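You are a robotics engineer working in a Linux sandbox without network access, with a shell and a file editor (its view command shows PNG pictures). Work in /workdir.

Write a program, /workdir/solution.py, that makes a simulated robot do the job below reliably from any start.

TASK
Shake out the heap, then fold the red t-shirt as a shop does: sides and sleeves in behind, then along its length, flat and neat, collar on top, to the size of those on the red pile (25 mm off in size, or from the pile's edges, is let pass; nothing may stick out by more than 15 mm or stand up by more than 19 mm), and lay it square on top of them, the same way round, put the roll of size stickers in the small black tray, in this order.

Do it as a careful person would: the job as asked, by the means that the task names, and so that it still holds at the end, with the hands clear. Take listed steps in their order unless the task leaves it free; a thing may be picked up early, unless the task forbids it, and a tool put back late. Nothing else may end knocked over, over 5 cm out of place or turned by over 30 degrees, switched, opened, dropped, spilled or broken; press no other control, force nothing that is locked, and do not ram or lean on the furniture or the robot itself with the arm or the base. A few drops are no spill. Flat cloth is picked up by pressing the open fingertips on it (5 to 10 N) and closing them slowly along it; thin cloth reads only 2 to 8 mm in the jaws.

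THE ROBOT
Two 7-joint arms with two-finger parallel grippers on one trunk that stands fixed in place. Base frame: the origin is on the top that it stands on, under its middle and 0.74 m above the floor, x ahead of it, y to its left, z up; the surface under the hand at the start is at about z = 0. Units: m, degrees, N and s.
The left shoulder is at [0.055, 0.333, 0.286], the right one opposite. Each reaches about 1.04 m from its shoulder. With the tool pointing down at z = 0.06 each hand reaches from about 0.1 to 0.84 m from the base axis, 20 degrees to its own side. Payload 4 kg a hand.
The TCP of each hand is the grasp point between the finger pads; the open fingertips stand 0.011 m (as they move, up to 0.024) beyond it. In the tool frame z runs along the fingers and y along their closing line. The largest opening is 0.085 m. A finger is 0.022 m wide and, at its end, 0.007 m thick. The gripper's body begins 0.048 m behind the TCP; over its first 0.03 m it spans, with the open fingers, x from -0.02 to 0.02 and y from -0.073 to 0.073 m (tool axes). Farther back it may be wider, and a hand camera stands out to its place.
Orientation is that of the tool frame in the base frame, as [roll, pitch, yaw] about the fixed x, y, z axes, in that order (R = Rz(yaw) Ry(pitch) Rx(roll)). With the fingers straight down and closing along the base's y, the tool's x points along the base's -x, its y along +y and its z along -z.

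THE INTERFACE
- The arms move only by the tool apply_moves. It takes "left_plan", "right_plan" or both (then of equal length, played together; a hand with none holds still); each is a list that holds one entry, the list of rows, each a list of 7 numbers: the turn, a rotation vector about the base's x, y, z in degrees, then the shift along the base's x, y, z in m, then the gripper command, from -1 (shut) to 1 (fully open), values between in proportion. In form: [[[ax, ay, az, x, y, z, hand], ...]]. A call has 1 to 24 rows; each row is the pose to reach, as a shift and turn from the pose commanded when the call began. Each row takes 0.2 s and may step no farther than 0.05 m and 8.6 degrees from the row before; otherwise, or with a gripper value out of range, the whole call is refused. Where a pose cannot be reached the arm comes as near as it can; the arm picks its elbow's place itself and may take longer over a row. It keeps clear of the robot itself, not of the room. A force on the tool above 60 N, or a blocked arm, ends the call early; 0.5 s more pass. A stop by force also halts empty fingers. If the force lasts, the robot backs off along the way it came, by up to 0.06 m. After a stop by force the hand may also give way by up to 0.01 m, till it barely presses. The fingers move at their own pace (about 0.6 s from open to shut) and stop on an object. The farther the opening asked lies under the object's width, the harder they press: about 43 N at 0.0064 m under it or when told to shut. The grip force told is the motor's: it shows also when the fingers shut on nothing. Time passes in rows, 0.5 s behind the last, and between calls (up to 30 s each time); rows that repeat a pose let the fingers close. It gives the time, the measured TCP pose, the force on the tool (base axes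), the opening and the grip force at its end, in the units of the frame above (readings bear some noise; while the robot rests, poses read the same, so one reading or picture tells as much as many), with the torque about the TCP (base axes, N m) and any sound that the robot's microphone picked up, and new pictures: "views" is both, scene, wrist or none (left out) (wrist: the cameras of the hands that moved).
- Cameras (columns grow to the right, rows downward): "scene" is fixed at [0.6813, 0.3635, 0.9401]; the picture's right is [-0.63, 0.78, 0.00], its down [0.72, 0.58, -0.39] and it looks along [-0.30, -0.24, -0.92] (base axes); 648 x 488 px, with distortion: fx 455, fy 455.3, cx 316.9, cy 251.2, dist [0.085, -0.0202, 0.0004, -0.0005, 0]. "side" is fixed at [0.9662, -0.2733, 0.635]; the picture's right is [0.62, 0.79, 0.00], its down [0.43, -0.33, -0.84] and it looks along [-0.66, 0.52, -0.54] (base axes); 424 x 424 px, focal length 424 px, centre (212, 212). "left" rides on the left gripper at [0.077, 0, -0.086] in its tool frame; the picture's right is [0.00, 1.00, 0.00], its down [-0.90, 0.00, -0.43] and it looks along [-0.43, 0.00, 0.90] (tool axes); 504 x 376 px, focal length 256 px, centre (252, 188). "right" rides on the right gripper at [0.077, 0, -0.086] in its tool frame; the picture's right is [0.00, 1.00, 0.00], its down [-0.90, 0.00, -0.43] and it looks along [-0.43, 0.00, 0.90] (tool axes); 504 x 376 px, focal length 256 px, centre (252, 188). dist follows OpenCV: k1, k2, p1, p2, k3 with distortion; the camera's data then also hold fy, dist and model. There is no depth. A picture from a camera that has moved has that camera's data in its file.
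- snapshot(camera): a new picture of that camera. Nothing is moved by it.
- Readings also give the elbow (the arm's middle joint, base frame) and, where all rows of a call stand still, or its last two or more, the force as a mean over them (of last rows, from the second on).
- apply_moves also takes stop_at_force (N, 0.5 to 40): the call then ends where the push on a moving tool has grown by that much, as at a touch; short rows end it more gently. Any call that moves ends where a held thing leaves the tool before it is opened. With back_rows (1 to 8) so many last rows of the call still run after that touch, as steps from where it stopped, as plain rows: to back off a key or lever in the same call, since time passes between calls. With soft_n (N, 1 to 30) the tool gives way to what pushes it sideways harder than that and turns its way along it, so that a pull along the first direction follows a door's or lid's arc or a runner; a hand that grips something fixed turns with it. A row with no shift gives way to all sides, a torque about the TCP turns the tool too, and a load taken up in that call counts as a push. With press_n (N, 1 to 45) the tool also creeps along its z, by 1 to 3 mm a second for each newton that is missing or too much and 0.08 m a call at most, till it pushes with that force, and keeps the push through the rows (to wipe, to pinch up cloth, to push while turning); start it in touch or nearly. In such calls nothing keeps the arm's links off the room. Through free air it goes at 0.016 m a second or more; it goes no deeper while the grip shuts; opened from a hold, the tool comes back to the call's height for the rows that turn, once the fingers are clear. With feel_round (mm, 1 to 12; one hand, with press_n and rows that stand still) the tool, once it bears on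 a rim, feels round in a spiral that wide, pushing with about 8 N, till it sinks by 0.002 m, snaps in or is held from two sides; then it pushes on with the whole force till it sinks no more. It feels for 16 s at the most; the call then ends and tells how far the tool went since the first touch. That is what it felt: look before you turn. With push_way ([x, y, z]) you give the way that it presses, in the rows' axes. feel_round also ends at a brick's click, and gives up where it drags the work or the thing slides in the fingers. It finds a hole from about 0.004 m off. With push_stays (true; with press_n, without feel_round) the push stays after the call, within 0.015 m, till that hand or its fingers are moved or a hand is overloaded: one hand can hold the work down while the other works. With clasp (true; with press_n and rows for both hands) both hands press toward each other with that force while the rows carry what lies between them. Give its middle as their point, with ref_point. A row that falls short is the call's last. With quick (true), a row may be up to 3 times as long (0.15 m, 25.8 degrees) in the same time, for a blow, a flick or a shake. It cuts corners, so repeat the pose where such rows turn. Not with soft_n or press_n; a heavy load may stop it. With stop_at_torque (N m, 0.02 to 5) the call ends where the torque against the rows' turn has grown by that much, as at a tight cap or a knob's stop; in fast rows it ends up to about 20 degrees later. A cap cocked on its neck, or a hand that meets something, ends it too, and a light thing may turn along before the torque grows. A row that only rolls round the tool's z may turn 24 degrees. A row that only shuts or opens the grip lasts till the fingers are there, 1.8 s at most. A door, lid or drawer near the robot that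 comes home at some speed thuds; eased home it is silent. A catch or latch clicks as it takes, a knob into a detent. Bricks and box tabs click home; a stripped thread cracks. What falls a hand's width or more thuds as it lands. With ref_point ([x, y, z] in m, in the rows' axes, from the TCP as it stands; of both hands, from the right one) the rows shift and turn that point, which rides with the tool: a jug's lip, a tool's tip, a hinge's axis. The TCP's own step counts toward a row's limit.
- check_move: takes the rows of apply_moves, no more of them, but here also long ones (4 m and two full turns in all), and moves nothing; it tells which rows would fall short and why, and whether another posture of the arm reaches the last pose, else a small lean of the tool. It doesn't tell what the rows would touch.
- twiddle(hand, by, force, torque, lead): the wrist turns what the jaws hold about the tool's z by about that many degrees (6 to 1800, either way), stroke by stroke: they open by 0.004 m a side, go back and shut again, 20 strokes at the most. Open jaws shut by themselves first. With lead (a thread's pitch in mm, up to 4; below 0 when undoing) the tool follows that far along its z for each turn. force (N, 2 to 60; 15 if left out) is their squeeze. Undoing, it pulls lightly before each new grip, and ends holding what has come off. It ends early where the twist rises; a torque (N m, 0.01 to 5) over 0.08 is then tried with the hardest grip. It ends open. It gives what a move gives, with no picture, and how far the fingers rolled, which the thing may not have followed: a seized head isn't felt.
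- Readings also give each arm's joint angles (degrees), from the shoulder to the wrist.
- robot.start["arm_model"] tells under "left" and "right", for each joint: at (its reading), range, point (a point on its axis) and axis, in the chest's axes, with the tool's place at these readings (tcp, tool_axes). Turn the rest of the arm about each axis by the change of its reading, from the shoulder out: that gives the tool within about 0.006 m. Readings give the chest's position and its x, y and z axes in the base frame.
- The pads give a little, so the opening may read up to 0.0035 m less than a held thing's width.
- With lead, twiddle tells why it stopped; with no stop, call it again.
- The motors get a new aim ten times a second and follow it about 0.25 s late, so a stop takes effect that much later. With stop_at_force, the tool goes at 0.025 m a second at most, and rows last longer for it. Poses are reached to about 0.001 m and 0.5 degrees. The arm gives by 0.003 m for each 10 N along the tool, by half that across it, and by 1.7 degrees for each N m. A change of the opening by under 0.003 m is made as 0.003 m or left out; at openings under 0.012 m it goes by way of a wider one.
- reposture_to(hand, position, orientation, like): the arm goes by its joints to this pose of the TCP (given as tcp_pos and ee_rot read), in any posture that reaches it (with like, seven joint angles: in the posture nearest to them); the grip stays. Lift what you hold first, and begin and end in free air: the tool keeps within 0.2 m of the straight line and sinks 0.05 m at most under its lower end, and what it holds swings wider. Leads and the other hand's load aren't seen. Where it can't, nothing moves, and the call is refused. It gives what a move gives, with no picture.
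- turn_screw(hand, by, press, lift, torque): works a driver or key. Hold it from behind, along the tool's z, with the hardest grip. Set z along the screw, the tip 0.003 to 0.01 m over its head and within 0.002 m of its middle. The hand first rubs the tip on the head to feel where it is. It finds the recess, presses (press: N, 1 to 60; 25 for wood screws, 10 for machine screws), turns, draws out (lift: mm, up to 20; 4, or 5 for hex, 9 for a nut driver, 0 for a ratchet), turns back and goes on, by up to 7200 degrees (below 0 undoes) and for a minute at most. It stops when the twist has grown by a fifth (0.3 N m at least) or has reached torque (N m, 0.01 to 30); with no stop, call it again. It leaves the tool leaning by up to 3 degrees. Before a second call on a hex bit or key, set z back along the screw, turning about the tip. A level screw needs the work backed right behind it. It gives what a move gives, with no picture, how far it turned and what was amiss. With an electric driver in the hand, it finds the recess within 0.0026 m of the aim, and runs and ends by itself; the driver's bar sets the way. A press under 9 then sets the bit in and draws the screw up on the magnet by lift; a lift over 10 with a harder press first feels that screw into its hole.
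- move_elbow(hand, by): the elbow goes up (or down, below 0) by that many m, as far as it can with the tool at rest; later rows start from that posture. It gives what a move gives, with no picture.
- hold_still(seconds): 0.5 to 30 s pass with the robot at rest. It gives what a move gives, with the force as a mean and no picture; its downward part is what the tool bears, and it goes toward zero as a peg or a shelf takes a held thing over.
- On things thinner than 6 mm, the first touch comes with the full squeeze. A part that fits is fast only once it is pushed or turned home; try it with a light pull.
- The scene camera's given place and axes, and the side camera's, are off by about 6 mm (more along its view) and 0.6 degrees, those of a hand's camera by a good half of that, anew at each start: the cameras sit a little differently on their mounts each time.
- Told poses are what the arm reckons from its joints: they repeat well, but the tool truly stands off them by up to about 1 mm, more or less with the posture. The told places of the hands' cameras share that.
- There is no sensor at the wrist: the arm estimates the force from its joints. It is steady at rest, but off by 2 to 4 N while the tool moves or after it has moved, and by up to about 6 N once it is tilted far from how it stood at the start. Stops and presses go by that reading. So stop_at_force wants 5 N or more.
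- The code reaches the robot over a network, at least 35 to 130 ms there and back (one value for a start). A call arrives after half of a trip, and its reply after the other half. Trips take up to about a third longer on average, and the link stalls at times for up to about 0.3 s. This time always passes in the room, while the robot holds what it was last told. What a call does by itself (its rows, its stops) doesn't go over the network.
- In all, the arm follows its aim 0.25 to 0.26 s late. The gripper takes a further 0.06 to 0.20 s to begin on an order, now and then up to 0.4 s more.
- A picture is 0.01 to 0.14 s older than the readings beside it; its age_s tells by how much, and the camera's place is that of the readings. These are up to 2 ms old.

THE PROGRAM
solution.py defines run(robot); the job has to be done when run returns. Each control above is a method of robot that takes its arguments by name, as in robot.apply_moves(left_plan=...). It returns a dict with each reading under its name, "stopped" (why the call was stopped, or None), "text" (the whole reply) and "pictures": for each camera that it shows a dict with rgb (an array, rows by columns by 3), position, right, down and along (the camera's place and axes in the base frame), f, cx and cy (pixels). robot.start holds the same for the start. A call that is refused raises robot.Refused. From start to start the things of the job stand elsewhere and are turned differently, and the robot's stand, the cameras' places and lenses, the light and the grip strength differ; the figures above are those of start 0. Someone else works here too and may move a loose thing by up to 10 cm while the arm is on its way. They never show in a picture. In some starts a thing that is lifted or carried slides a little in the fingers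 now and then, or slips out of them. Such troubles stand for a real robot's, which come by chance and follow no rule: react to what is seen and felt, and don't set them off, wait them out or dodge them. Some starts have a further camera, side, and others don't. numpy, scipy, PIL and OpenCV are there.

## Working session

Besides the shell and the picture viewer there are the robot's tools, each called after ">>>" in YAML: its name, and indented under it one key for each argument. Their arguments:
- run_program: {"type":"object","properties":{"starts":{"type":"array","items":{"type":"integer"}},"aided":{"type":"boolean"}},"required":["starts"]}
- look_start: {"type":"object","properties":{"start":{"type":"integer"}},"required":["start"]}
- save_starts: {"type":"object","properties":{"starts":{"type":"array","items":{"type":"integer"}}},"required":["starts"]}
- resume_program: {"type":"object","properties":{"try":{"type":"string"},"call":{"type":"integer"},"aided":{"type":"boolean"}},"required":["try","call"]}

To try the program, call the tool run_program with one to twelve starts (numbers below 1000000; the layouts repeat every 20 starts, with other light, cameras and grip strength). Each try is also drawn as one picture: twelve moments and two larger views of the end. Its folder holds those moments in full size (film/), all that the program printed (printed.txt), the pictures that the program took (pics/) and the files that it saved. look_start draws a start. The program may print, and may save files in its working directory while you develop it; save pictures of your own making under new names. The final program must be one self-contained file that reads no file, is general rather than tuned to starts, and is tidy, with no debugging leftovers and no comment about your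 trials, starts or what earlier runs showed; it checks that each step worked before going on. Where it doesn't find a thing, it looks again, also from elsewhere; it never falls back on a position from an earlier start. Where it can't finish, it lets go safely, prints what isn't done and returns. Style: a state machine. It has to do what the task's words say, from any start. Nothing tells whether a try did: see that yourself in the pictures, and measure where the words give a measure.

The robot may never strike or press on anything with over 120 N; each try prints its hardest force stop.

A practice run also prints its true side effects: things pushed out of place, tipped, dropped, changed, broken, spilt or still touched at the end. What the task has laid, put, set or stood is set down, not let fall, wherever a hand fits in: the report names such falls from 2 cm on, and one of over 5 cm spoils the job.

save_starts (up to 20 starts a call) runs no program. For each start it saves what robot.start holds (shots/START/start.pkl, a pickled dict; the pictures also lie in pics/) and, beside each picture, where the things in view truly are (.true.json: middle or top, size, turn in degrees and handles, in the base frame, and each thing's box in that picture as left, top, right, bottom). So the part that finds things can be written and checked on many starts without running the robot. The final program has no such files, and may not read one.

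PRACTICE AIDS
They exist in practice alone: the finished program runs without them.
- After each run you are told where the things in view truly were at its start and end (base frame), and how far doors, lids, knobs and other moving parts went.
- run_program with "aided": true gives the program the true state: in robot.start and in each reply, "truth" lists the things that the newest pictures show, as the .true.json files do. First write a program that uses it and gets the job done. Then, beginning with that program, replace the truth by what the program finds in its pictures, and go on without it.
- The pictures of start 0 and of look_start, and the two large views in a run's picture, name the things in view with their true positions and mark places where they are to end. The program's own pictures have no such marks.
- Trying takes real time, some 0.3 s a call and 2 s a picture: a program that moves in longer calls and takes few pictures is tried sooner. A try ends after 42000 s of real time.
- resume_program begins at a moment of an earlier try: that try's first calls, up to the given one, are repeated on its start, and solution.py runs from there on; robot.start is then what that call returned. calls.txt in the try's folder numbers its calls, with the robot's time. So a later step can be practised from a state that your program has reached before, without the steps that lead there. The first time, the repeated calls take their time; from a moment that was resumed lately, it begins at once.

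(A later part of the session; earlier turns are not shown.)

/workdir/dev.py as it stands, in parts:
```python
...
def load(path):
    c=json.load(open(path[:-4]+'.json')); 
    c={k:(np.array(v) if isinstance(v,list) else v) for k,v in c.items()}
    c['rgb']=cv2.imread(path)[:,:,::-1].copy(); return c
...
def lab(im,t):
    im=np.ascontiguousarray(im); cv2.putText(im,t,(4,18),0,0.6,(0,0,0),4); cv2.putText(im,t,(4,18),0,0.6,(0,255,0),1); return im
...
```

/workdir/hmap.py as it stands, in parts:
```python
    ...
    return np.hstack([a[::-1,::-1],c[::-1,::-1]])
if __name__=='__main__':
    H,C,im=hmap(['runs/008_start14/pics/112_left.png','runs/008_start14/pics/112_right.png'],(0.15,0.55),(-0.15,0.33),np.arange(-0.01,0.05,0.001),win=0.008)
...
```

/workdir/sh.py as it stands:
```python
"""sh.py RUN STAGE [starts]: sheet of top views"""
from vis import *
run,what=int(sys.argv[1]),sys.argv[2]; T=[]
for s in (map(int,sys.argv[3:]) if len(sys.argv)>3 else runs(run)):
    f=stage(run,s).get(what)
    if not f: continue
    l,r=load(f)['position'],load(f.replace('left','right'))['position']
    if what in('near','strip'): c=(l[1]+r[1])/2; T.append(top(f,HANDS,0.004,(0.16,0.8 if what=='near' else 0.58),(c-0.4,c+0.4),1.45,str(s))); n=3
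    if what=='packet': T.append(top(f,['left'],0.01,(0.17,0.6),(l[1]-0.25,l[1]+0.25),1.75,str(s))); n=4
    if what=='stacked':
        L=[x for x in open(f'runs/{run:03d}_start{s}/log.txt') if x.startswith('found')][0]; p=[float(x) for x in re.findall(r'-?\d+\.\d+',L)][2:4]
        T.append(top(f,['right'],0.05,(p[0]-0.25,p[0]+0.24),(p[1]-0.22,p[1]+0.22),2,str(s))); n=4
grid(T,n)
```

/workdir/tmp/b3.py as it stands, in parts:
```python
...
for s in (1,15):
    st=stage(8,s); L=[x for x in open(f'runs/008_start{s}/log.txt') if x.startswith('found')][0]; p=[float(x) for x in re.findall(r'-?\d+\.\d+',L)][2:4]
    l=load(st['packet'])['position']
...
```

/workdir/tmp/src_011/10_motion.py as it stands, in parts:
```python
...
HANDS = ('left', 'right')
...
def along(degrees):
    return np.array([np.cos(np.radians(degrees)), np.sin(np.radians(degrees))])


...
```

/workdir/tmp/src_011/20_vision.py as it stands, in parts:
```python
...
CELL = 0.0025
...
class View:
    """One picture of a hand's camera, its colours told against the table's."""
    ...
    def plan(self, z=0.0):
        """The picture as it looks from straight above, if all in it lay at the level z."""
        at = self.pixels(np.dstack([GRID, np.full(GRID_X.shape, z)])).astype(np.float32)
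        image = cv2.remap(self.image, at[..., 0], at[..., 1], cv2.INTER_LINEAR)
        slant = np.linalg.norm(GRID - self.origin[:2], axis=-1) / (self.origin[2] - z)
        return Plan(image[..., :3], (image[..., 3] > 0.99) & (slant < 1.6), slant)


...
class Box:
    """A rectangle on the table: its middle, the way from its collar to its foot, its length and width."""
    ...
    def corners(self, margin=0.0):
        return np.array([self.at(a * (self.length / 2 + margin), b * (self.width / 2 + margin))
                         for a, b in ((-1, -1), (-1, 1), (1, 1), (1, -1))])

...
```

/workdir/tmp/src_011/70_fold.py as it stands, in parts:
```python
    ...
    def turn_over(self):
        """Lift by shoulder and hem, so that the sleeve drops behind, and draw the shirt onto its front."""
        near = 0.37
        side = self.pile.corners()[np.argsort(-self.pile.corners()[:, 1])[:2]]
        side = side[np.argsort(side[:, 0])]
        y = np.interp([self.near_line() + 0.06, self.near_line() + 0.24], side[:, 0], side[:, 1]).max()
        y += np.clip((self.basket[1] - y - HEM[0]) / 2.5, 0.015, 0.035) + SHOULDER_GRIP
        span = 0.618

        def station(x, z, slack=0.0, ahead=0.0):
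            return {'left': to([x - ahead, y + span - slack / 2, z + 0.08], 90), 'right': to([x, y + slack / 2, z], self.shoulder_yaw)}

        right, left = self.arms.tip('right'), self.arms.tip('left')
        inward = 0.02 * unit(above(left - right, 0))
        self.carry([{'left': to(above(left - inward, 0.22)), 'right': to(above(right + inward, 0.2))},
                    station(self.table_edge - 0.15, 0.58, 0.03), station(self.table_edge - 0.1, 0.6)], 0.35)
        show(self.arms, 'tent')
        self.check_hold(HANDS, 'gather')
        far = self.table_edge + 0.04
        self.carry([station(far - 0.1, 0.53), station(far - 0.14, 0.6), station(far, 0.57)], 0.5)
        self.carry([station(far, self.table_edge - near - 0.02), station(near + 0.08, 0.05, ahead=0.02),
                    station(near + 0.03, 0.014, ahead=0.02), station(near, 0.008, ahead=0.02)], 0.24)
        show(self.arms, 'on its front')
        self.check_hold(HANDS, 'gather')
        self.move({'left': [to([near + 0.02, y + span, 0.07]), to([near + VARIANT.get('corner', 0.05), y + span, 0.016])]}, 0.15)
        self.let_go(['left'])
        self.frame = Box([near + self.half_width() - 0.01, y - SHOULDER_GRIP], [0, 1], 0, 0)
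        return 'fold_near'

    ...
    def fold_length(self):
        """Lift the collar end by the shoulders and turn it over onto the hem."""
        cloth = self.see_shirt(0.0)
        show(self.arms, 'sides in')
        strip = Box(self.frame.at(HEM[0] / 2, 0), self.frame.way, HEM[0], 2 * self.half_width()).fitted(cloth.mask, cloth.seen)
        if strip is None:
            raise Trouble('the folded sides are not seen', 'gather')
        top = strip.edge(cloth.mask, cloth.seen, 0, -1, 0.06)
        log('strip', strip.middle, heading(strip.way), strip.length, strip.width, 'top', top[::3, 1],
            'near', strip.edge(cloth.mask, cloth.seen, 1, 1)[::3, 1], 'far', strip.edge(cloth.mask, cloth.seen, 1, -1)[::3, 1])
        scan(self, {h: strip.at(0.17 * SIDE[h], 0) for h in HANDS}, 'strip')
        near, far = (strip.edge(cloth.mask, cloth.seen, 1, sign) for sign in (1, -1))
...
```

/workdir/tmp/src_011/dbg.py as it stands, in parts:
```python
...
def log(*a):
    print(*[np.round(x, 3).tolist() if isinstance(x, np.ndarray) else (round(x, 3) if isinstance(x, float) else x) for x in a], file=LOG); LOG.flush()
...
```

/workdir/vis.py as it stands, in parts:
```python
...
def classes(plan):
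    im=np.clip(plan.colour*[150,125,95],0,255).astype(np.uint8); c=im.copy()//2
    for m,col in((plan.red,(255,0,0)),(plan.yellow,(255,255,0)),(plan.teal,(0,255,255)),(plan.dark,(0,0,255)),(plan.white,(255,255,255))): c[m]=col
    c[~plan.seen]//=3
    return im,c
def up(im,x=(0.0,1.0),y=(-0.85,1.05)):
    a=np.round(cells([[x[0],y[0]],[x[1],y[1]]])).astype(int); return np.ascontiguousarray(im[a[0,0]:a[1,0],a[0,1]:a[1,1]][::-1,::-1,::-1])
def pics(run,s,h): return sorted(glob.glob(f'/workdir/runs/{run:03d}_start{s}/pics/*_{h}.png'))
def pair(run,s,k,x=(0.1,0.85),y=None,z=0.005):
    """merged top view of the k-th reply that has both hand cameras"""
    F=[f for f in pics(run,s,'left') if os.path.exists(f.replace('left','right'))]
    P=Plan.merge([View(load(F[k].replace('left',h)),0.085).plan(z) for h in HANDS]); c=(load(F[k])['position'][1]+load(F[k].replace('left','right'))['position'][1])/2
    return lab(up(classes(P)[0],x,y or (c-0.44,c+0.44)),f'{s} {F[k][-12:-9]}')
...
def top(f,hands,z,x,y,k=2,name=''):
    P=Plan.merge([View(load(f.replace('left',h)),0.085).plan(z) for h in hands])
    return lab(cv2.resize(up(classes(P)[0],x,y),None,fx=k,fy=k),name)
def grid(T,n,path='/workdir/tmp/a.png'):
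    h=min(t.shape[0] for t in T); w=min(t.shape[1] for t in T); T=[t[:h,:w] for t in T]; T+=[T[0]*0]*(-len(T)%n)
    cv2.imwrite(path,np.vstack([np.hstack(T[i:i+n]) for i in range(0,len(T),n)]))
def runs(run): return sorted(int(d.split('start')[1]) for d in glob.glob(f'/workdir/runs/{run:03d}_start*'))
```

>>> run_program:
  starts: [0,1,3,4,5,6,9,11,12,14,15,18]
  aided: true

```text
start 0: the program ran to its end; ended at 350 s after 133 calls; force stops 0; side effects: none; picture: runs/011_start0/film.png
truly, at the start (base frame, m): red t-shirt middle [0.494, -0.005, 0.041], its own corners (two of the hem, then the upper outer ends) [[0.399, -0.018, 0.009], [0.502, 0.017, 0.001], [0.408, -0.112, 0.008], [0.419, 0.059, 0.001]], the middle of its top edge [0.6, -0.039, 0.004], 12% lying open; roll of size stickers middle [0.647, 0.333, 0.014], turned 79.0 degrees; band tray top [0.481, 0.351, 0.004], turned 115.0 degrees; small black tray middle [0.481, 0.351, 0.013], turned 115.0 degrees; pink face towel middle [0.41, 0.616, 0.033], its own corners [[0.42, 0.584, 0.007], [0.365, 0.708, 0.027], [0.468, 0.6, 0.007], [0.384, 0.518, 0.043]], 18% lying open; towel basket middle [0.395, 0.62, 0.05], turned 90.0 degrees
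truly, at the end (base frame, m): red t-shirt middle [0.5, -0.4, 0.051], its own corners (two of the hem, then the upper outer ends) [[0.331, -0.457, 0.043], [0.348, -0.307, 0.049], [0.512, -0.422, 0.045], [0.526, -0.413, 0.056]], the middle of its top edge [0.322, -0.403, 0.041], 30% lying open; roll of size stickers middle [0.708, 0.539, 0.014], turned 77.0 degrees; band tray top [0.481, 0.35, 0.004], turned 115.0 degrees; small black tray middle [0.481, 0.35, 0.013], turned 115.0 degrees; pink face towel middle [0.41, 0.616, 0.033], its own corners [[0.42, 0.584, 0.007], [0.365, 0.708, 0.027], [0.468, 0.6, 0.007], [0.384, 0.518, 0.043]], 18% lying open; towel basket middle [0.395, 0.62, 0.05], turned 90.0 degrees; folded red t-shirt middle [0.481, -0.397, 0.029], turned 92.0 degrees; folded red t-shirt middle [0.476, -0.402, 0.009], turned 89.0 degrees

start 1: the program ran to its end; ended at 351 s after 141 calls; force stops 0; side effects: none; picture: runs/011_start1/film.png
truly, at the start (base frame, m): red t-shirt middle [0.506, 0.065, 0.041], its own corners (two of the hem, then the upper outer ends) [[0.601, 0.078, 0.009], [0.498, 0.043, 0.001], [0.592, 0.172, 0.008], [0.581, 0.001, 0.001]], the middle of its top edge [0.4, 0.099, 0.004], 12% lying open; roll of size stickers middle [0.672, 0.435, 0.014], turned 79.0 degrees; band tray top [0.526, 0.441, 0.004], turned 85.0 degrees; small black tray middle [0.526, 0.441, 0.013], turned 85.0 degrees; pink face towel middle [0.41, 0.716, 0.033], its own corners [[0.42, 0.684, 0.007], [0.365, 0.808, 0.027], [0.468, 0.7, 0.007], [0.384, 0.618, 0.043]], 18% lying open; towel basket middle [0.395, 0.72, 0.05], turned 90.0 degrees
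truly, at the end (base frame, m): red t-shirt middle [0.549, -0.316, 0.051], its own corners (two of the hem, then the upper outer ends) [[0.384, -0.369, 0.041], [0.413, -0.219, 0.049], [0.54, -0.357, 0.044], [0.529, -0.281, 0.049]], the middle of its top edge [0.378, -0.299, 0.041], 29% lying open; roll of size stickers middle [0.529, 0.441, 0.018], turned 78.0 degrees; band tray top [0.529, 0.442, 0.004], turned 85.0 degrees; small black tray middle [0.529, 0.442, 0.013], turned 85.0 degrees; pink face towel middle [0.41, 0.716, 0.033], its own corners [[0.42, 0.684, 0.007], [0.365, 0.808, 0.027], [0.468, 0.7, 0.007], [0.384, 0.618, 0.043]], 18% lying open; towel basket middle [0.395, 0.72, 0.05], turned 90.0 degrees; folded red t-shirt middle [0.533, -0.312, 0.029], turned 88.0 degrees; folded red t-shirt middle [0.528, -0.312, 0.009], turned 86.0 degrees

start 3: the program ran to its end; ended at 374 s after 140 calls; force stops 0; side effects: none; picture: runs/011_start3/film.png
truly, at the start (base frame, m): red t-shirt middle [0.494, -0.005, 0.041], its own corners (two of the hem, then the upper outer ends) [[0.399, -0.018, 0.009], [0.502, 0.017, 0.001], [0.408, -0.112, 0.008], [0.419, 0.059, 0.001]], the middle of its top edge [0.6, -0.039, 0.004], 12% lying open; roll of size stickers middle [0.642, 0.337, 0.014], turned 95.0 degrees; band tray top [0.505, 0.343, 0.004], turned 108.0 degrees; small black tray middle [0.505, 0.343, 0.013], turned 108.0 degrees; pink face towel middle [0.41, 0.616, 0.033], its own corners [[0.42, 0.584, 0.007], [0.365, 0.708, 0.027], [0.468, 0.6, 0.007], [0.384, 0.518, 0.043]], 18% lying open; towel basket middle [0.395, 0.62, 0.05], turned 90.0 degrees
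truly, at the end (base frame, m): red t-shirt middle [0.497, -0.392, 0.051], its own corners (two of the hem, then the upper outer ends) [[0.324, -0.516, 0.043], [0.355, -0.367, 0.052], [0.508, -0.415, 0.045], [0.535, -0.395, 0.05]], the middle of its top edge [0.329, -0.423, 0.048], 30% lying open; roll of size stickers middle [0.505, 0.345, 0.018], turned 94.0 degrees; band tray top [0.505, 0.345, 0.004], turned 109.0 degrees; small black tray middle [0.505, 0.345, 0.013], turned 109.0 degrees; pink face towel middle [0.41, 0.616, 0.033], its own corners [[0.42, 0.584, 0.007], [0.365, 0.708, 0.027], [0.468, 0.6, 0.007], [0.384, 0.518, 0.043]], 18% lying open; towel basket middle [0.395, 0.62, 0.05], turned 90.0 degrees; folded red t-shirt middle [0.475, -0.401, 0.029], turned 102.0 degrees

start 4: the program ran to its end; ended at 278 s after 104 calls; force stops 0; side effects: none; picture: runs/011_start4/film.png
truly, at the start (base frame, m): red t-shirt middle [0.406, -0.135, 0.041], its own corners (two of the hem, then the upper outer ends) [[0.501, -0.122, 0.009], [0.398, -0.157, 0.001], [0.492, -0.028, 0.008], [0.481, -0.199, 0.001]], the middle of its top edge [0.3, -0.101, 0.004], 12% lying open; roll of size stickers middle [0.598, 0.216, 0.014], turned 114.0 degrees; band tray top [0.379, 0.248, 0.004], turned 71.0 degrees; small black tray middle [0.379, 0.248, 0.013], turned 71.0 degrees; pink face towel middle [0.31, 0.516, 0.033], its own corners [[0.32, 0.484, 0.007], [0.265, 0.608, 0.027], [0.368, 0.5, 0.007], [0.284, 0.418, 0.043]], 18% lying open; towel basket middle [0.295, 0.52, 0.05], turned 90.0 degrees; folded red t-shirt middle [0.335, -0.459, 0.029], turned 95.0 degrees
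truly, at the end (base frame, m): red t-shirt middle [0.337, 0.038, 0.007], its own corners (two of the hem, then the upper outer ends) [[0.268, 0.401, 0.003], [0.369, 0.38, 0.018], [0.263, -0.147, 0.015], [0.401, -0.133, 0.005]], the middle of its top edge [0.353, -0.267, 0.003], 52% lying open; roll of size stickers middle [0.625, 0.445, 0.014], turned 115.0 degrees; band tray top [0.502, 0.501, 0.004], turned 71.0 degrees
trouble in fold_length : the edge of the cloth cannot be pinched

start 5: the program ran to its end; ended at 255 s after 90 calls; force stops 0; side effects: none; picture: runs/011_start5/film.png
truly, at the start (base frame, m): red t-shirt middle [0.494, 0.195, 0.041], its own corners (two of the hem, then the upper outer ends) [[0.399, 0.182, 0.009], [0.502, 0.217, 0.001], [0.408, 0.088, 0.008], [0.419, 0.259, 0.001]], the middle of its top edge [0.6, 0.161, 0.004], 12% lying open; roll of size stickers middle [0.69, 0.504, 0.014], turned 123.0 degrees; band tray top [0.528, 0.548, 0.004], turned 90.0 degrees; small black tray middle [0.528, 0.548, 0.013], turned 90.0 degrees; folded red t-shirt middle [0.515, -0.214, 0.029], turned 92.0 degrees; folded red t-shirt middle [0.51, -0.219, 0.009], turned 89.0 degrees
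truly, at the end (base frame, m): red t-shirt middle [0.394, 0.25, 0.006], its own corners (two of the hem, then the upper outer ends) [[0.322, 0.611, 0.02], [0.476, 0.588, 0.023], [0.327, 0.082, 0.014], [0.448, 0.063, 0.006]], the middle of its top edge [0.403, -0.049, 0.003], 53% lying open; roll of size stickers middle [0.738, 0.746, 0.014], turned 107.0 degrees; band tray top [0.608, 0.796, 0.004], turned 92.0 degrees
trouble in fold_length : the cloth is not in the fingers

start 6: the program ran to its end; ended at 350 s after 133 calls; force stops 0; side effects: none; picture: runs/011_start6/film.png
truly, at the start (base frame, m): red t-shirt middle [0.506, -0.035, 0.041], its own corners (two of the hem, then the upper outer ends) [[0.601, -0.022, 0.009], [0.498, -0.057, 0.001], [0.592, 0.072, 0.008], [0.581, -0.099, 0.001]], the middle of its top edge [0.4, -0.001, 0.004], 12% lying open; roll of size stickers middle [0.659, 0.32, 0.014], turned 102.0 degrees; band tray top [0.494, 0.361, 0.004], turned 59.0 degrees; small black tray middle [0.494, 0.361, 0.013], turned 59.0 degrees; pink face towel middle [0.41, 0.616, 0.033], its own corners [[0.42, 0.584, 0.007], [0.365, 0.708, 0.027], [0.468, 0.6, 0.007], [0.384, 0.518, 0.043]], 18% lying open; towel basket middle [0.395, 0.62, 0.05], turned 90.0 degrees
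truly, at the end (base frame, m): red t-shirt middle [0.479, -0.414, 0.05], its own corners (two of the hem, then the upper outer ends) [[0.277, -0.476, 0.051], [0.34, -0.307, 0.049], [0.461, -0.471, 0.044], [0.517, -0.392, 0.057]], the middle of its top edge [0.314, -0.37, 0.048], 29% lying open; roll of size stickers middle [0.496, 0.357, 0.018], turned 99.0 degrees; band tray top [0.495, 0.36, 0.004], turned 58.0 degrees; small black tray middle [0.495, 0.36, 0.013], turned 58.0 degrees; pink face towel middle [0.41, 0.616, 0.033], its own corners [[0.42, 0.584, 0.007], [0.365, 0.708, 0.027], [0.468, 0.6, 0.007], [0.384, 0.518, 0.043]], 18% lying open; towel basket middle [0.395, 0.62, 0.05], turned 90.0 degrees; folded red t-shirt middle [0.465, -0.405, 0.029], turned 81.0 degrees; folded red t-shirt middle [0.461, -0.406, 0.009], turned 79.0 degrees

start 9: the program ran to its end; ended at 352 s after 136 calls; force stops 0; side effects: none; picture: runs/011_start9/film.png
truly, at the start (base frame, m): red t-shirt middle [0.494, 0.095, 0.041], its own corners (two of the hem, then the upper outer ends) [[0.399, 0.082, 0.009], [0.502, 0.117, 0.001], [0.408, -0.012, 0.008], [0.419, 0.159, 0.001]], the middle of its top edge [0.6, 0.061, 0.004], 12% lying open; roll of size stickers middle [0.69, 0.423, 0.014], turned 84.0 degrees; band tray top [0.479, 0.463, 0.004], turned 94.0 degrees; small black tray middle [0.479, 0.463, 0.013], turned 94.0 degrees; pink face towel middle [0.41, 0.716, 0.033], its own corners [[0.42, 0.684, 0.007], [0.365, 0.808, 0.027], [0.468, 0.7, 0.007], [0.384, 0.618, 0.043]], 18% lying open; towel basket middle [0.395, 0.72, 0.05], turned 90.0 degrees
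truly, at the end (base frame, m): red t-shirt middle [0.555, -0.295, 0.051], its own corners (two of the hem, then the upper outer ends) [[0.399, -0.393, 0.042], [0.423, -0.289, 0.049], [0.565, -0.288, 0.044], [0.536, -0.259, 0.051]], the middle of its top edge [0.385, -0.338, 0.041], 28% lying open; roll of size stickers middle [0.482, 0.462, 0.018], turned 83.0 degrees; band tray top [0.482, 0.463, 0.004], turned 94.0 degrees; small black tray middle [0.482, 0.463, 0.013], turned 94.0 degrees; pink face towel middle [0.41, 0.716, 0.033], its own corners [[0.42, 0.684, 0.007], [0.365, 0.808, 0.027], [0.468, 0.7, 0.007], [0.384, 0.618, 0.043]], 18% lying open; towel basket middle [0.395, 0.72, 0.05], turned 90.0 degrees; folded red t-shirt middle [0.526, -0.3, 0.029], turned 111.0 degrees; folded red t-shirt middle [0.53, -0.307, 0.009], turned 103.0 degrees

start 11: the program ran to its end; ended at 362 s after 135 calls; force stops 0; side effects: none; picture: runs/011_start11/film.png
truly, at the start (base frame, m): red t-shirt middle [0.456, -0.085, 0.041], its own corners (two of the hem, then the upper outer ends) [[0.551, -0.072, 0.009], [0.448, -0.107, 0.001], [0.542, 0.022, 0.008], [0.531, -0.149, 0.001]], the middle of its top edge [0.35, -0.051, 0.004], 12% lying open; roll of size stickers middle [0.646, 0.263, 0.014], turned 84.0 degrees; band tray top [0.478, 0.314, 0.004], turned 102.0 degrees; small black tray middle [0.478, 0.314, 0.013], turned 102.0 degrees; pink face towel middle [0.36, 0.566, 0.033], its own corners [[0.37, 0.534, 0.007], [0.315, 0.658, 0.027], [0.418, 0.55, 0.007], [0.334, 0.468, 0.043]], 18% lying open; towel basket middle [0.345, 0.57, 0.05], turned 90.0 degrees
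truly, at the end (base frame, m): red t-shirt middle [0.402, -0.46, 0.052], its own corners (two of the hem, then the upper outer ends) [[0.241, -0.505, 0.042], [0.264, -0.377, 0.052], [0.425, -0.461, 0.044], [0.405, -0.434, 0.052]], the middle of its top edge [0.228, -0.442, 0.041], 29% lying open; roll of size stickers middle [0.483, 0.311, 0.018], turned 87.0 degrees; band tray top [0.481, 0.313, 0.004], turned 101.0 degrees; small black tray middle [0.481, 0.313, 0.013], turned 101.0 degrees; pink face towel middle [0.36, 0.566, 0.033], its own corners [[0.37, 0.534, 0.007], [0.315, 0.658, 0.027], [0.418, 0.55, 0.007], [0.334, 0.468, 0.043]], 18% lying open; towel basket middle [0.345, 0.57, 0.05], turned 90.0 degrees; folded red t-shirt middle [0.383, -0.46, 0.029], turned 86.0 degrees; folded red t-shirt middle [0.378, -0.458, 0.009], turned 83.0 degrees

start 12: the program ran to its end; ended at 401 s after 144 calls; force stops 0; side effects: none; picture: runs/011_start12/film.png
truly, at the start (base frame, m): red t-shirt middle [0.406, -0.035, 0.041], its own corners (two of the hem, then the upper outer ends) [[0.501, -0.022, 0.009], [0.398, -0.057, 0.001], [0.492, 0.072, 0.008], [0.481, -0.099, 0.001]], the middle of its top edge [0.3, -0.001, 0.004], 12% lying open; roll of size stickers middle [0.581, 0.313, 0.014], turned 112.0 degrees; band tray top [0.416, 0.341, 0.004], turned 92.0 degrees; small black tray middle [0.416, 0.341, 0.013], turned 92.0 degrees; pink face towel middle [0.31, 0.616, 0.033], its own corners [[0.32, 0.584, 0.007], [0.265, 0.708, 0.027], [0.368, 0.6, 0.007], [0.284, 0.518, 0.043]], 18% lying open; towel basket middle [0.295, 0.62, 0.05], turned 90.0 degrees
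truly, at the end (base frame, m): red t-shirt middle [0.431, -0.448, 0.052], its own corners (two of the hem, then the upper outer ends) [[0.274, -0.544, 0.046], [0.285, -0.397, 0.052], [0.444, -0.474, 0.044], [0.471, -0.441, 0.052]], the middle of its top edge [0.255, -0.443, 0.041], 29% lying open; roll of size stickers middle [0.42, 0.349, 0.018], turned 109.0 degrees; band tray top [0.418, 0.345, 0.004], turned 91.0 degrees; small black tray middle [0.418, 0.345, 0.013], turned 91.0 degrees; pink face towel middle [0.31, 0.616, 0.033], its own corners [[0.32, 0.584, 0.007], [0.265, 0.708, 0.027], [0.368, 0.6, 0.007], [0.284, 0.518, 0.043]], 18% lying open; towel basket middle [0.295, 0.62, 0.05], turned 90.0 degrees; folded red t-shirt middle [0.404, -0.444, 0.029], turned 93.0 degrees; folded red t-shirt middle [0.401, -0.451, 0.009], turned 91.0 degrees
trouble in clear_roll : the roll was not carried

start 14: the program ran to its end; ended at 397 s after 156 calls; force stops 0; side effects: none; picture: runs/011_start14/film.png
truly, at the start (base frame, m): red t-shirt middle [0.406, -0.135, 0.041], its own corners (two of the hem, then the upper outer ends) [[0.501, -0.122, 0.009], [0.398, -0.157, 0.001], [0.492, -0.028, 0.008], [0.481, -0.199, 0.001]], the middle of its top edge [0.3, -0.101, 0.004], 12% lying open; roll of size stickers middle [0.555, 0.221, 0.014], turned 111.0 degrees; band tray top [0.426, 0.261, 0.004], turned 77.0 degrees; small black tray middle [0.426, 0.261, 0.013], turned 77.0 degrees; pink face towel middle [0.31, 0.516, 0.033], its own corners [[0.32, 0.484, 0.007], [0.265, 0.608, 0.027], [0.368, 0.5, 0.007], [0.284, 0.418, 0.043]], 18% lying open; towel basket middle [0.295, 0.52, 0.05], turned 90.0 degrees; folded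 red t-shirt middle [0.366, -0.446, 0.029], turned 88.0 degrees; folded red t-shirt middle [0.36, -0.448, 0.009], turned 86.0 degrees
truly, at the end (base frame, m): red t-shirt middle [0.389, -0.456, 0.052], its own corners (two of the hem, then the upper outer ends) [[0.228, -0.525, 0.049], [0.272, -0.395, 0.051], [0.418, -0.454, 0.044], [0.371, -0.436, 0.053]], the middle of its top edge [0.212, -0.438, 0.041], 29% lying open; roll of size stickers middle [0.431, 0.265, 0.018], turned 108.0 degrees; band tray top [0.428, 0.262, 0.004], turned 76.0 degrees; small black tray middle [0.428, 0.262, 0.013], turned 76.0 degrees; pink face towel middle [0.31, 0.516, 0.033], its own corners [[0.32, 0.484, 0.007], [0.265, 0.608, 0.027], [0.368, 0.5, 0.007], [0.284, 0.418, 0.043]], 18% lying open; towel basket middle [0.295, 0.52, 0.05], turned 90.0 degrees; folded red t-shirt middle [0.365, -0.45, 0.029], turned 87.0 degrees; folded red t-shirt middle [0.36, -0.448, 0.009], turned 86.0 degrees
trouble in clear_roll : the roll has moved

start 15: the program ran to its end; ended at 358 s after 135 calls; force stops 0; side effects: none; picture: runs/011_start15/film.png
truly, at the start (base frame, m): red t-shirt middle [0.444, -0.055, 0.041], its own corners (two of the hem, then the upper outer ends) [[0.349, -0.068, 0.009], [0.452, -0.033, 0.001], [0.358, -0.162, 0.008], [0.369, 0.009, 0.001]], the middle of its top edge [0.55, -0.089, 0.004], 12% lying open; roll of size stickers middle [0.606, 0.279, 0.014], turned 51.0 degrees; band tray top [0.454, 0.291, 0.004], turned 119.0 degrees; small black tray middle [0.454, 0.291, 0.013], turned 119.0 degrees; pink face towel middle [0.36, 0.566, 0.033], its own corners [[0.37, 0.534, 0.007], [0.315, 0.658, 0.027],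 [0.418, 0.55, 0.007], [0.334, 0.468, 0.043]], 18% lying open; towel basket middle [0.345, 0.57, 0.05], turned 90.0 degrees; folded red t-shirt middle [0.377, -0.43, 0.029], turned 95.0 degrees
truly, at the end (base frame, m): red t-shirt middle [0.417, -0.41, 0.056], its own corners (two of the hem, then the upper outer ends) [[0.214, -0.506, 0.044], [0.239, -0.373, 0.057], [0.418, -0.457, 0.044], [0.415, -0.368, 0.066]], the middle of its top edge [0.286, -0.425, 0.059], 27% lying open; roll of size stickers middle [0.456, 0.287, 0.018], turned 53.0 degrees; band tray top [0.455, 0.289, 0.004], turned 118.0 degrees; small black tray middle [0.455, 0.289, 0.013], turned 118.0 degrees; pink face towel middle [0.36, 0.566, 0.033], its own corners [[0.37, 0.534, 0.007], [0.315, 0.658, 0.027], [0.418, 0.55, 0.007], [0.334, 0.468, 0.043]], 18% lying open; towel basket middle [0.345, 0.57, 0.05], turned 90.0 degrees; folded red t-shirt middle [0.377, -0.43, 0.029], turned 95.0 degrees; folded red t-shirt middle [0.373, -0.438, 0.009], turned 92.0 degrees

start 18: the program ran to its end; ended at 396 s after 140 calls; force stops 0; side effects: none; picture: runs/011_start18/film.png
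truly, at the start (base frame, m): red t-shirt middle [0.394, -0.005, 0.041], its own corners (two of the hem, then the upper outer ends) [[0.299, -0.018, 0.009], [0.402, 0.017, 0.001], [0.308, -0.112, 0.008], [0.319, 0.059, 0.001]], the middle of its top edge [0.5, -0.039, 0.004], 12% lying open; roll of size stickers middle [0.551, 0.308, 0.014], turned 100.0 degrees; band tray top [0.378, 0.35, 0.004], turned 106.0 degrees; pink face towel middle [0.31, 0.616, 0.033], its own corners [[0.32, 0.584, 0.007], [0.265, 0.708, 0.027], [0.368, 0.6, 0.007], [0.284, 0.518, 0.043]], 18% lying open; towel basket middle [0.295, 0.62, 0.05], turned 90.0 degrees; small black tray middle [0.378, 0.35, 0.013], turned 106.0 degrees
truly, at the end (base frame, m): red t-shirt middle [0.364, -0.456, 0.05], its own corners (two of the hem, then the upper outer ends) [[0.197, -0.551, 0.045], [0.207, -0.42, 0.049], [0.374, -0.525, 0.045], [0.37, -0.427, 0.049]], the middle of its top edge [0.194, -0.468, 0.043], 28% lying open; roll of size stickers middle [0.616, 0.547, 0.014], turned 98.0 degrees; band tray top [0.38, 0.351, 0.004], turned 105.0 degrees; small black tray middle [0.38, 0.351, 0.013], turned 105.0 degrees; pink face towel middle [0.31, 0.616, 0.033], its own corners [[0.32, 0.584, 0.007], [0.265, 0.708, 0.027], [0.368, 0.6, 0.007], [0.284, 0.518, 0.043]], 18% lying open; towel basket middle [0.295, 0.62, 0.05], turned 90.0 degrees; folded red t-shirt middle [0.348, -0.442, 0.029], turned 95.0 degrees; folded red t-shirt middle [0.344, -0.451, 0.009], turned 93.0 degrees
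```

```bash
cd /workdir && cp -r src tmp/src_011
cp variants.json tmp/variants_011.json; cat > tops.py <<'E'
"""tops.py RUN: readings and truth top after each step"""
import re,glob,sys
run=int(sys.argv[1])
for s in sorted(int(d.split('start')[1]) for d in glob.glob(f'runs/{run:03d}_start*')):
    L=open(f'runs/{run:03d}_start{s}/log.txt').read().split('\n'); out=[]; on=False
    for a,b in zip(L,L[1:]):
        if a.startswith('== '):
            on=on or 'fold_near' in a
            if 'return' in a or 'give' in a: break
            if on: out.append('\n   '+a[3:].replace('fold_','')+':')
        if not on: continue
        if a.startswith('TROUBLE') or a.startswith('  !'): out.append(a[:40])
        if a.startswith('pinched'): out.append('P'+'/'.join(str(round(float(w)*1e4)) if float(w)<.02 else '-' for w in re.findall(r'\], (\d\.\d+), -?\d+\)',a)))
        for k in('let go','swept','patted','folded ','stacked','sides in'):
            if a.startswith(k) and 'top' in b:
                zs=re.findall(r'\[-?[\d.]+, -?[\d.]+, (-?[\d.]+)\]',b)[:4]; t=round(float(re.search(r'top ([\d.]+)',b)[1])*1000)
                out.append(f"{k[:5].strip()} {t}"+(f" {[int(float(z)*1000) for z in zs[1:3]]}" if k in('sides in',) else ''))
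    print(s,' '.join(out).replace('\n   ','| '))
E
python3 tops.py 11; python3 sh.py 11 strip 2>&1 | tail -3
```

```text
0 | near: P40/28 let g 29 | far: P24/- P28/- P28/28 let g 37 swept 31 | length: sides 31 [14, 20] P52/44 let g 41 | stack: folde 41 P72/40 P72/76 let g 77 | inspect: stack 77 patte 77 stack 77
1 | near: P76/33 let g 80 patte 25 | far: P17/- P26/- P36/- P36/26 let g 30 patte 30 | length: sides 30 [18, 23] P36/50 let g 42 patte 42 | stack: folde 42 P79/73 let g 77 | inspect: stack 77 patte 77 stack 77
3 | near: P48/36 let g 22 patte 22 | far: P24/- P32/- P32/32 let g 37 swept 23 patte 23 | length: sides 23 [18, 19] P48/48 let g 43 patte 43 | stack: folde 43 P76/67 let g 79 | inspect: stack 79 patte 79 stack 79
4 | near: P52/28 let g 29 | far: P-/32 P24/- P32/- P32/28 let g 28 | length: sides 28 [18, 15]   ! move False ['left', 'right'] t=244.5   ! move False ['left', 'right'] t=248.0   ! move False ['left', 'right'] t=249.0 P0/0   ! move False ['left', 'right'] t=256.6   ! move False ['left', 'right'] t=257.9   ! move False ['left', 'right'] t=259.6 P0/0   ! move False ['left', 'right'] t=267.5   ! move False ['left', 'right'] t=268.5   ! move False ['left', 'right'] t=269.8 P0/0 TROUBLE the edge of the cloth cannot be 
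5 | near: P43/31 let g 23 patte 22 | far: P31/- P31/23 let g 33 swept 27 patte 27 | length: sides 27 [22, 13] P39/62   ! move False ['left', 'right'] t=249.0 TROUBLE the cloth is not in the fingers
6 | near: P43/24 let g 29 | far: P27/- P35/- P35/32 let g 39 swept 29 | length: sides 29 [15, 20] P32/32 let g 44 | stack: folde 44 P67/41 P67/59 let g 77 | inspect: stack 77 patte 77 stack 77
9 | near: P43/36 let g 21 patte 21 | far: P24/- P29/- P29/31 let g 36 patte 35 | length: sides 35 [17, 18] P55/36 let g 42 patte 42 | stack: folde 42 P72/77 let g 76 | inspect: stack 76 patte 77 stack 77
11 | near: P40/32 let g 24 | far: P24/- P28/- P28/40 let g 37 | length: sides 37 [19, 23] P48/64 let g 41 | stack: folde 41 P48/44 P48/76 let g 76 | inspect: stack 76 patte 76 stack 76
12 | near: P63/27 let g 24 | far: P-/53 P27/- P32/- P32/36 let g 37 swept 27 | length: sides 27 [17, 16] P40/27 let g 40 | stack: folde 40 P76/71 let g 88 | inspect: stack 88 patte 88 stack 88
14 | near: P39/47 let g 22 patte 22 | far: P-/47 P23/- P36/- P36/39 let g 38 patte 34 | length: sides 34 [17, 22] P36/36 let g 46 patte 46 | stack: folde 46 P39/81 P39/81 P60/81 let g 82 | inspect: stack 82 patte 82 stack 82
15 | near: P55/25 let g 24 patte 22 | far: P29/- P29/29 let g 35 swept 28 patte 28 | length: sides 28 [20, 13] P21/25 let g 41 patte 41 | stack: folde 41 P68/47 let g 117 | inspect: stack 117 patte 118 stack 118
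18 | near: P52/32 let g 22 | far: P-/32 P24/- P28/- P28/48 let g 29 | length: sides 29 [18, 22] P64/64 let g 42 | stack: folde 42 P28/32 P60/64 let g 78 | inspect: stack 78 patte 78 stack 78
```

```bash
cd /workdir && for s in 0 1 3 6 9 11 12 14 15 18; do echo -n "$s:$(grep -o 'real=[0-9]*' runs/011_start$s/log.txt | tail -1) "; done; echo; ls -l --time-style=full-iso runs/011_start0/log.txt runs/011_start18/film.png | cut -c24-; cat > vis2.py <<'E'
from vis import *
def scans(run,s):
    """{tag: [[files per hand] ...]} matched by camera position"""
    P={h:[(f,np.array(json.load(open(f[:-4]+'.json'))['position'])) for f in pics(run,s,h)] for h in HANDS}; out={}; last={h:'' for h in HANDS}
    for l in open(f'/workdir/runs/{run:03d}_start{s}/log.txt'):
        if l.startswith('scan'):
            for h,p in re.findall(r"\('(\w+)', (\[.*?\])\)",l):
                f=[f for f,q in P[h] if f>last[h] and np.abs(q-eval(p)).max()<0.0011][0]; last[h]=f; out.setdefault((l.split()[1],h),[]).append(f)
    return out
def before(run,s,f,h): return [g for g in pics(run,s,h) if g[-200:].split('/')[-1][:3]<f.split('/')[-1][:3]][-1]
def pile(run,s):
    L=[x for x in open(f'/workdir/runs/{run:03d}_start{s}/log.txt') if x.startswith('found')][0]; v=[float(x) for x in re.findall(r'-?\d+\.\d+',L)]
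    return Box(v[2:4],along(v[4]),v[5],v[6])
def one(f,z,x,y,k,name,box=None):
    im=up(classes(View(load(f),0.085).plan(z))[0],x,y); im=cv2.resize(im,None,fx=k,fy=k,interpolation=cv2.INTER_CUBIC)
    if box: cv2.polylines(im,[np.round(np.array([[y[1]-c[1],x[1]-c[0]] for c in box.corners()])/CELL*k-k/2).astype(np.int32)],True,(0,255,0),1)
    return lab(im,name)
if __name__=='__main__':
    run,what=int(sys.argv[1]),sys.argv[2]; T=[]
    for s in (map(int,sys.argv[3:]) if len(sys.argv)>3 else runs(run)):
        S=scans(run,s)
        if what=='strip' and ('strip','left') in S:
            f=S['strip','left'][0]; f=before(run,s,f,'left'); l,r=load(f)['position'],load(f.replace('left','right'))['position']; c=(l[1]+r[1])/2
            T.append(top(f,HANDS,0.004,(0.17,0.57),(c-0.38,c+0.38),1.6,str(s))); n=3
        if what=='packet' and ('packet','left') in S:
            f=before(run,s,S['packet','left'][0],'left'); l=load(f)['position']; T.append(one(f,0.012,(l[0]-0.19,l[0]+0.19),(l[1]-0.22,l[1]+0.22),2.1,str(s))); n=4
        if what=='stack' and ('stack','right') in S:
            f=before(run,s,S['stack','right'][0],'right'); b=pile(run,s); p=b.middle; T.append(one(f,0.052,(p[0]-0.23,p[0]+0.23),(p[1]-0.21,p[1]+0.21),2.1,str(s),b)); n=4
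    grid(T,n)
E
python3 vis2.py 11 stack
```

```text
0:real=11760 1:real=12095 3:real=12260 6:real=12288 9:real=12074 11:real=12710 12:real=11932 14:real=13532 15:real=11888 18:real=12787 
t   16133 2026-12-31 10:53:12.006287509 +0000 runs/011_start0/log.txt
t 1569471 1970-01-01 00:00:00.000000000 +0000 runs/011_start18/film.png
```

View /workdir/tmp/a.png

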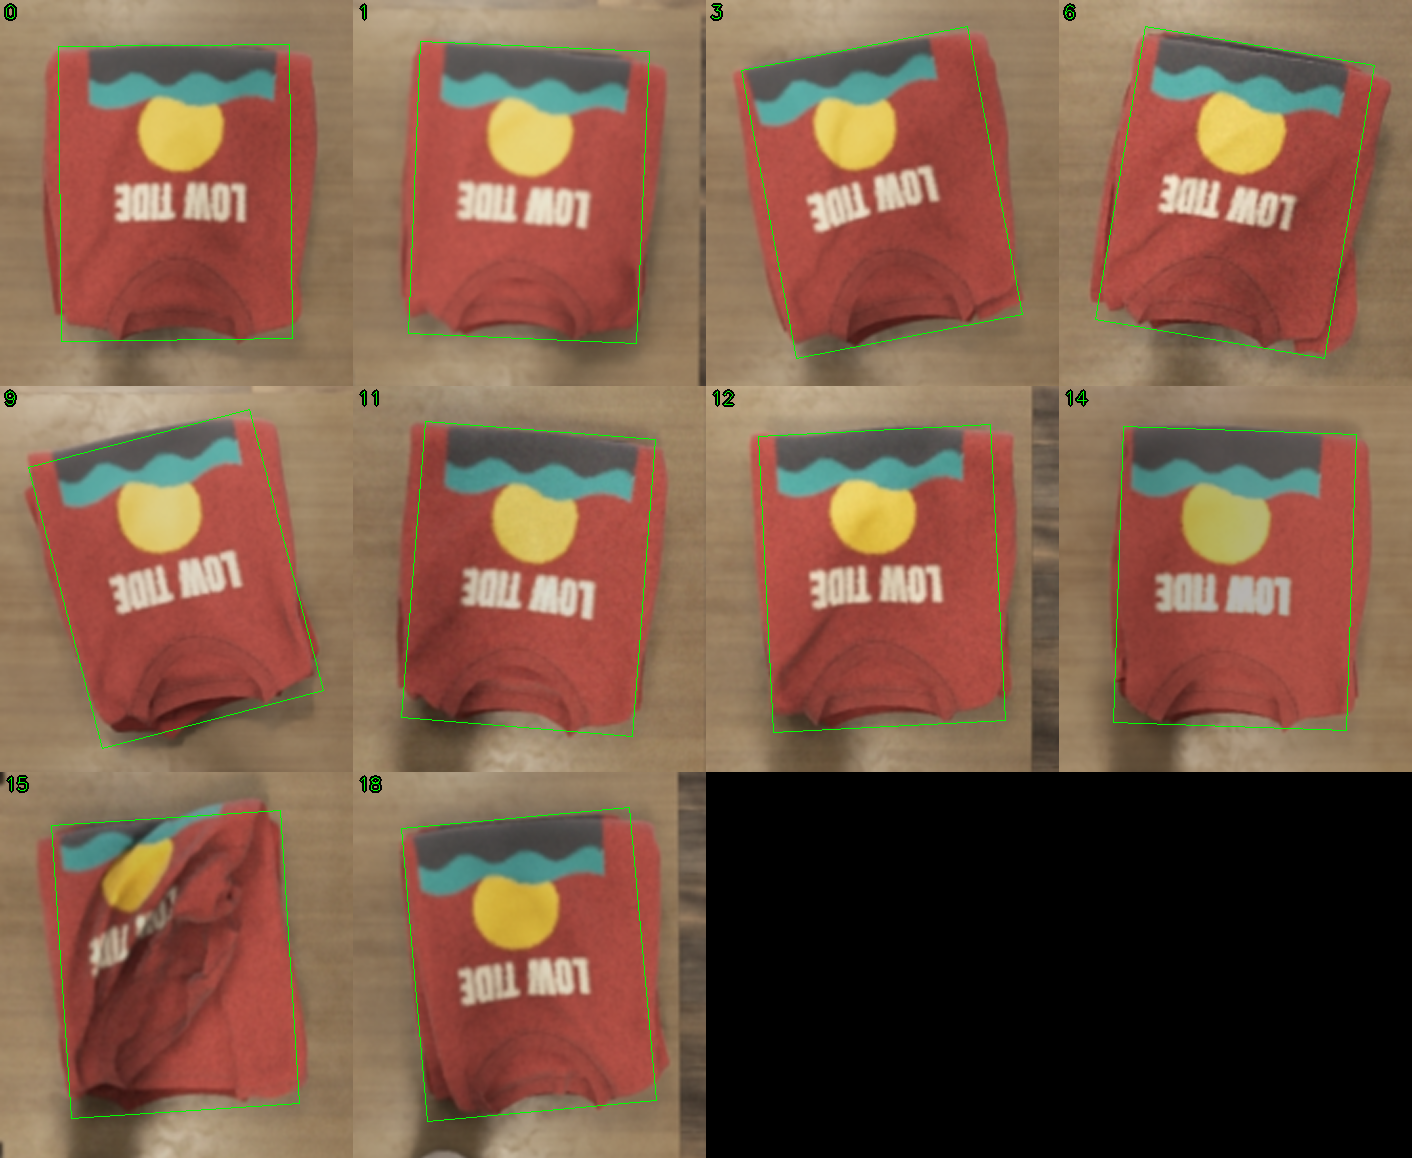

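```bash
cd /workdir && python3 vis2.py 11 packet; for s in 0 1 3 6 9 11 12 14 15 18; do echo "$s $(grep -E '^(strip|packet|result|hem corner)' runs/011_start$s/log.txt | sed -E 's/top \[.*//; s/np.float64//g; s/array//g; s/(\.[0-9]{3})[0-9]+/\1/g; s/ sun.*//' | head -4 | tr '\n' ' ')"; done
```

```text
0 strip [0.375, 0.12] 89.981 0.683 0.274  hem corner [0.509, 0.208] [0.518, 0.18] packet [0.379, 0.06] -89.968 0.339 0.301 result (([ 1.411e-05, -1.880e-03]), -1.901, (0.345), (0.318)) 
1 strip [0.361, 0.223] 92.298 0.669 0.272  hem corner [0.497, 0.206] [0.491, 0.176] packet [0.366, 0.065] -83.746 0.333 0.286 result (([-0.000, -0.001 ]), -2.297, (0.341), (0.300)) 
3 strip [0.373, 0.108] 90.118 0.677 0.278  hem corner [0.498, 0.207] [0.492, 0.19] packet [0.359, 0.06] -89.714 0.343 0.292 result (([ 0.001, -0.000]), -2.089, (0.343), (0.306)) 
6 strip [0.378, 0.13] 88.863 0.684 0.276  hem corner [0.513, 0.2] [0.538, 0.166] packet [0.399, 0.048] -92.207 0.34 0.288 result (([-0.001, -0.002]), -0.528, (0.350), (0.310)) 
9 strip [0.378, 0.207] 90.229 0.676 0.27  hem corner [0.5, 0.217] [0.503, 0.188] packet [0.379, 0.072] -87.624 0.337 0.282 result (([-0.000, -0.002]), -2.081, (0.357), (0.292)) 
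11 strip [0.354, 0.065] 88.459 0.686 0.278  hem corner [0.493, 0.205] [0.488, 0.178] packet [0.349, 0.067] -90.229 0.341 0.291 result (([-0.001,  0.000]), -0.812, (0.350), (0.307)) 
12 strip [0.349, 0.073] 90.294 0.673 0.281  hem corner [0.474, 0.197] [0.488, 0.178] packet [0.358, 0.062] -87.9 0.337 0.289 result (([ 0.002 , -0.007]), 1.251, (0.350), (0.306)) 
14 strip [0.35, 0.051] 89.729 0.677 0.274  hem corner [0.488, 0.196] [0.478, 0.171] packet [0.341, 0.058] -90.746 0.35 0.282 result (([ 0.001, -0.006]), -1.345, (0.355), (0.300)) 
15 strip [0.344, 0.081] 92.403 0.684 0.27  hem corner [0.466, 0.217] [0.484, 0.187] packet [0.361, 0.059] -84.685 0.337 0.279 result (([0.001, 0.003]), 4.535, (0.350), (0.288)) 
18 strip [0.339, 0.083] 89.149 0.667 0.276  hem corner [0.477, 0.192] [0.459, 0.17] packet [0.322, 0.054] -92.424 0.335 0.288 result (([-0.001, -0.009]), -0.086, (0.347), (0.296)) 
```

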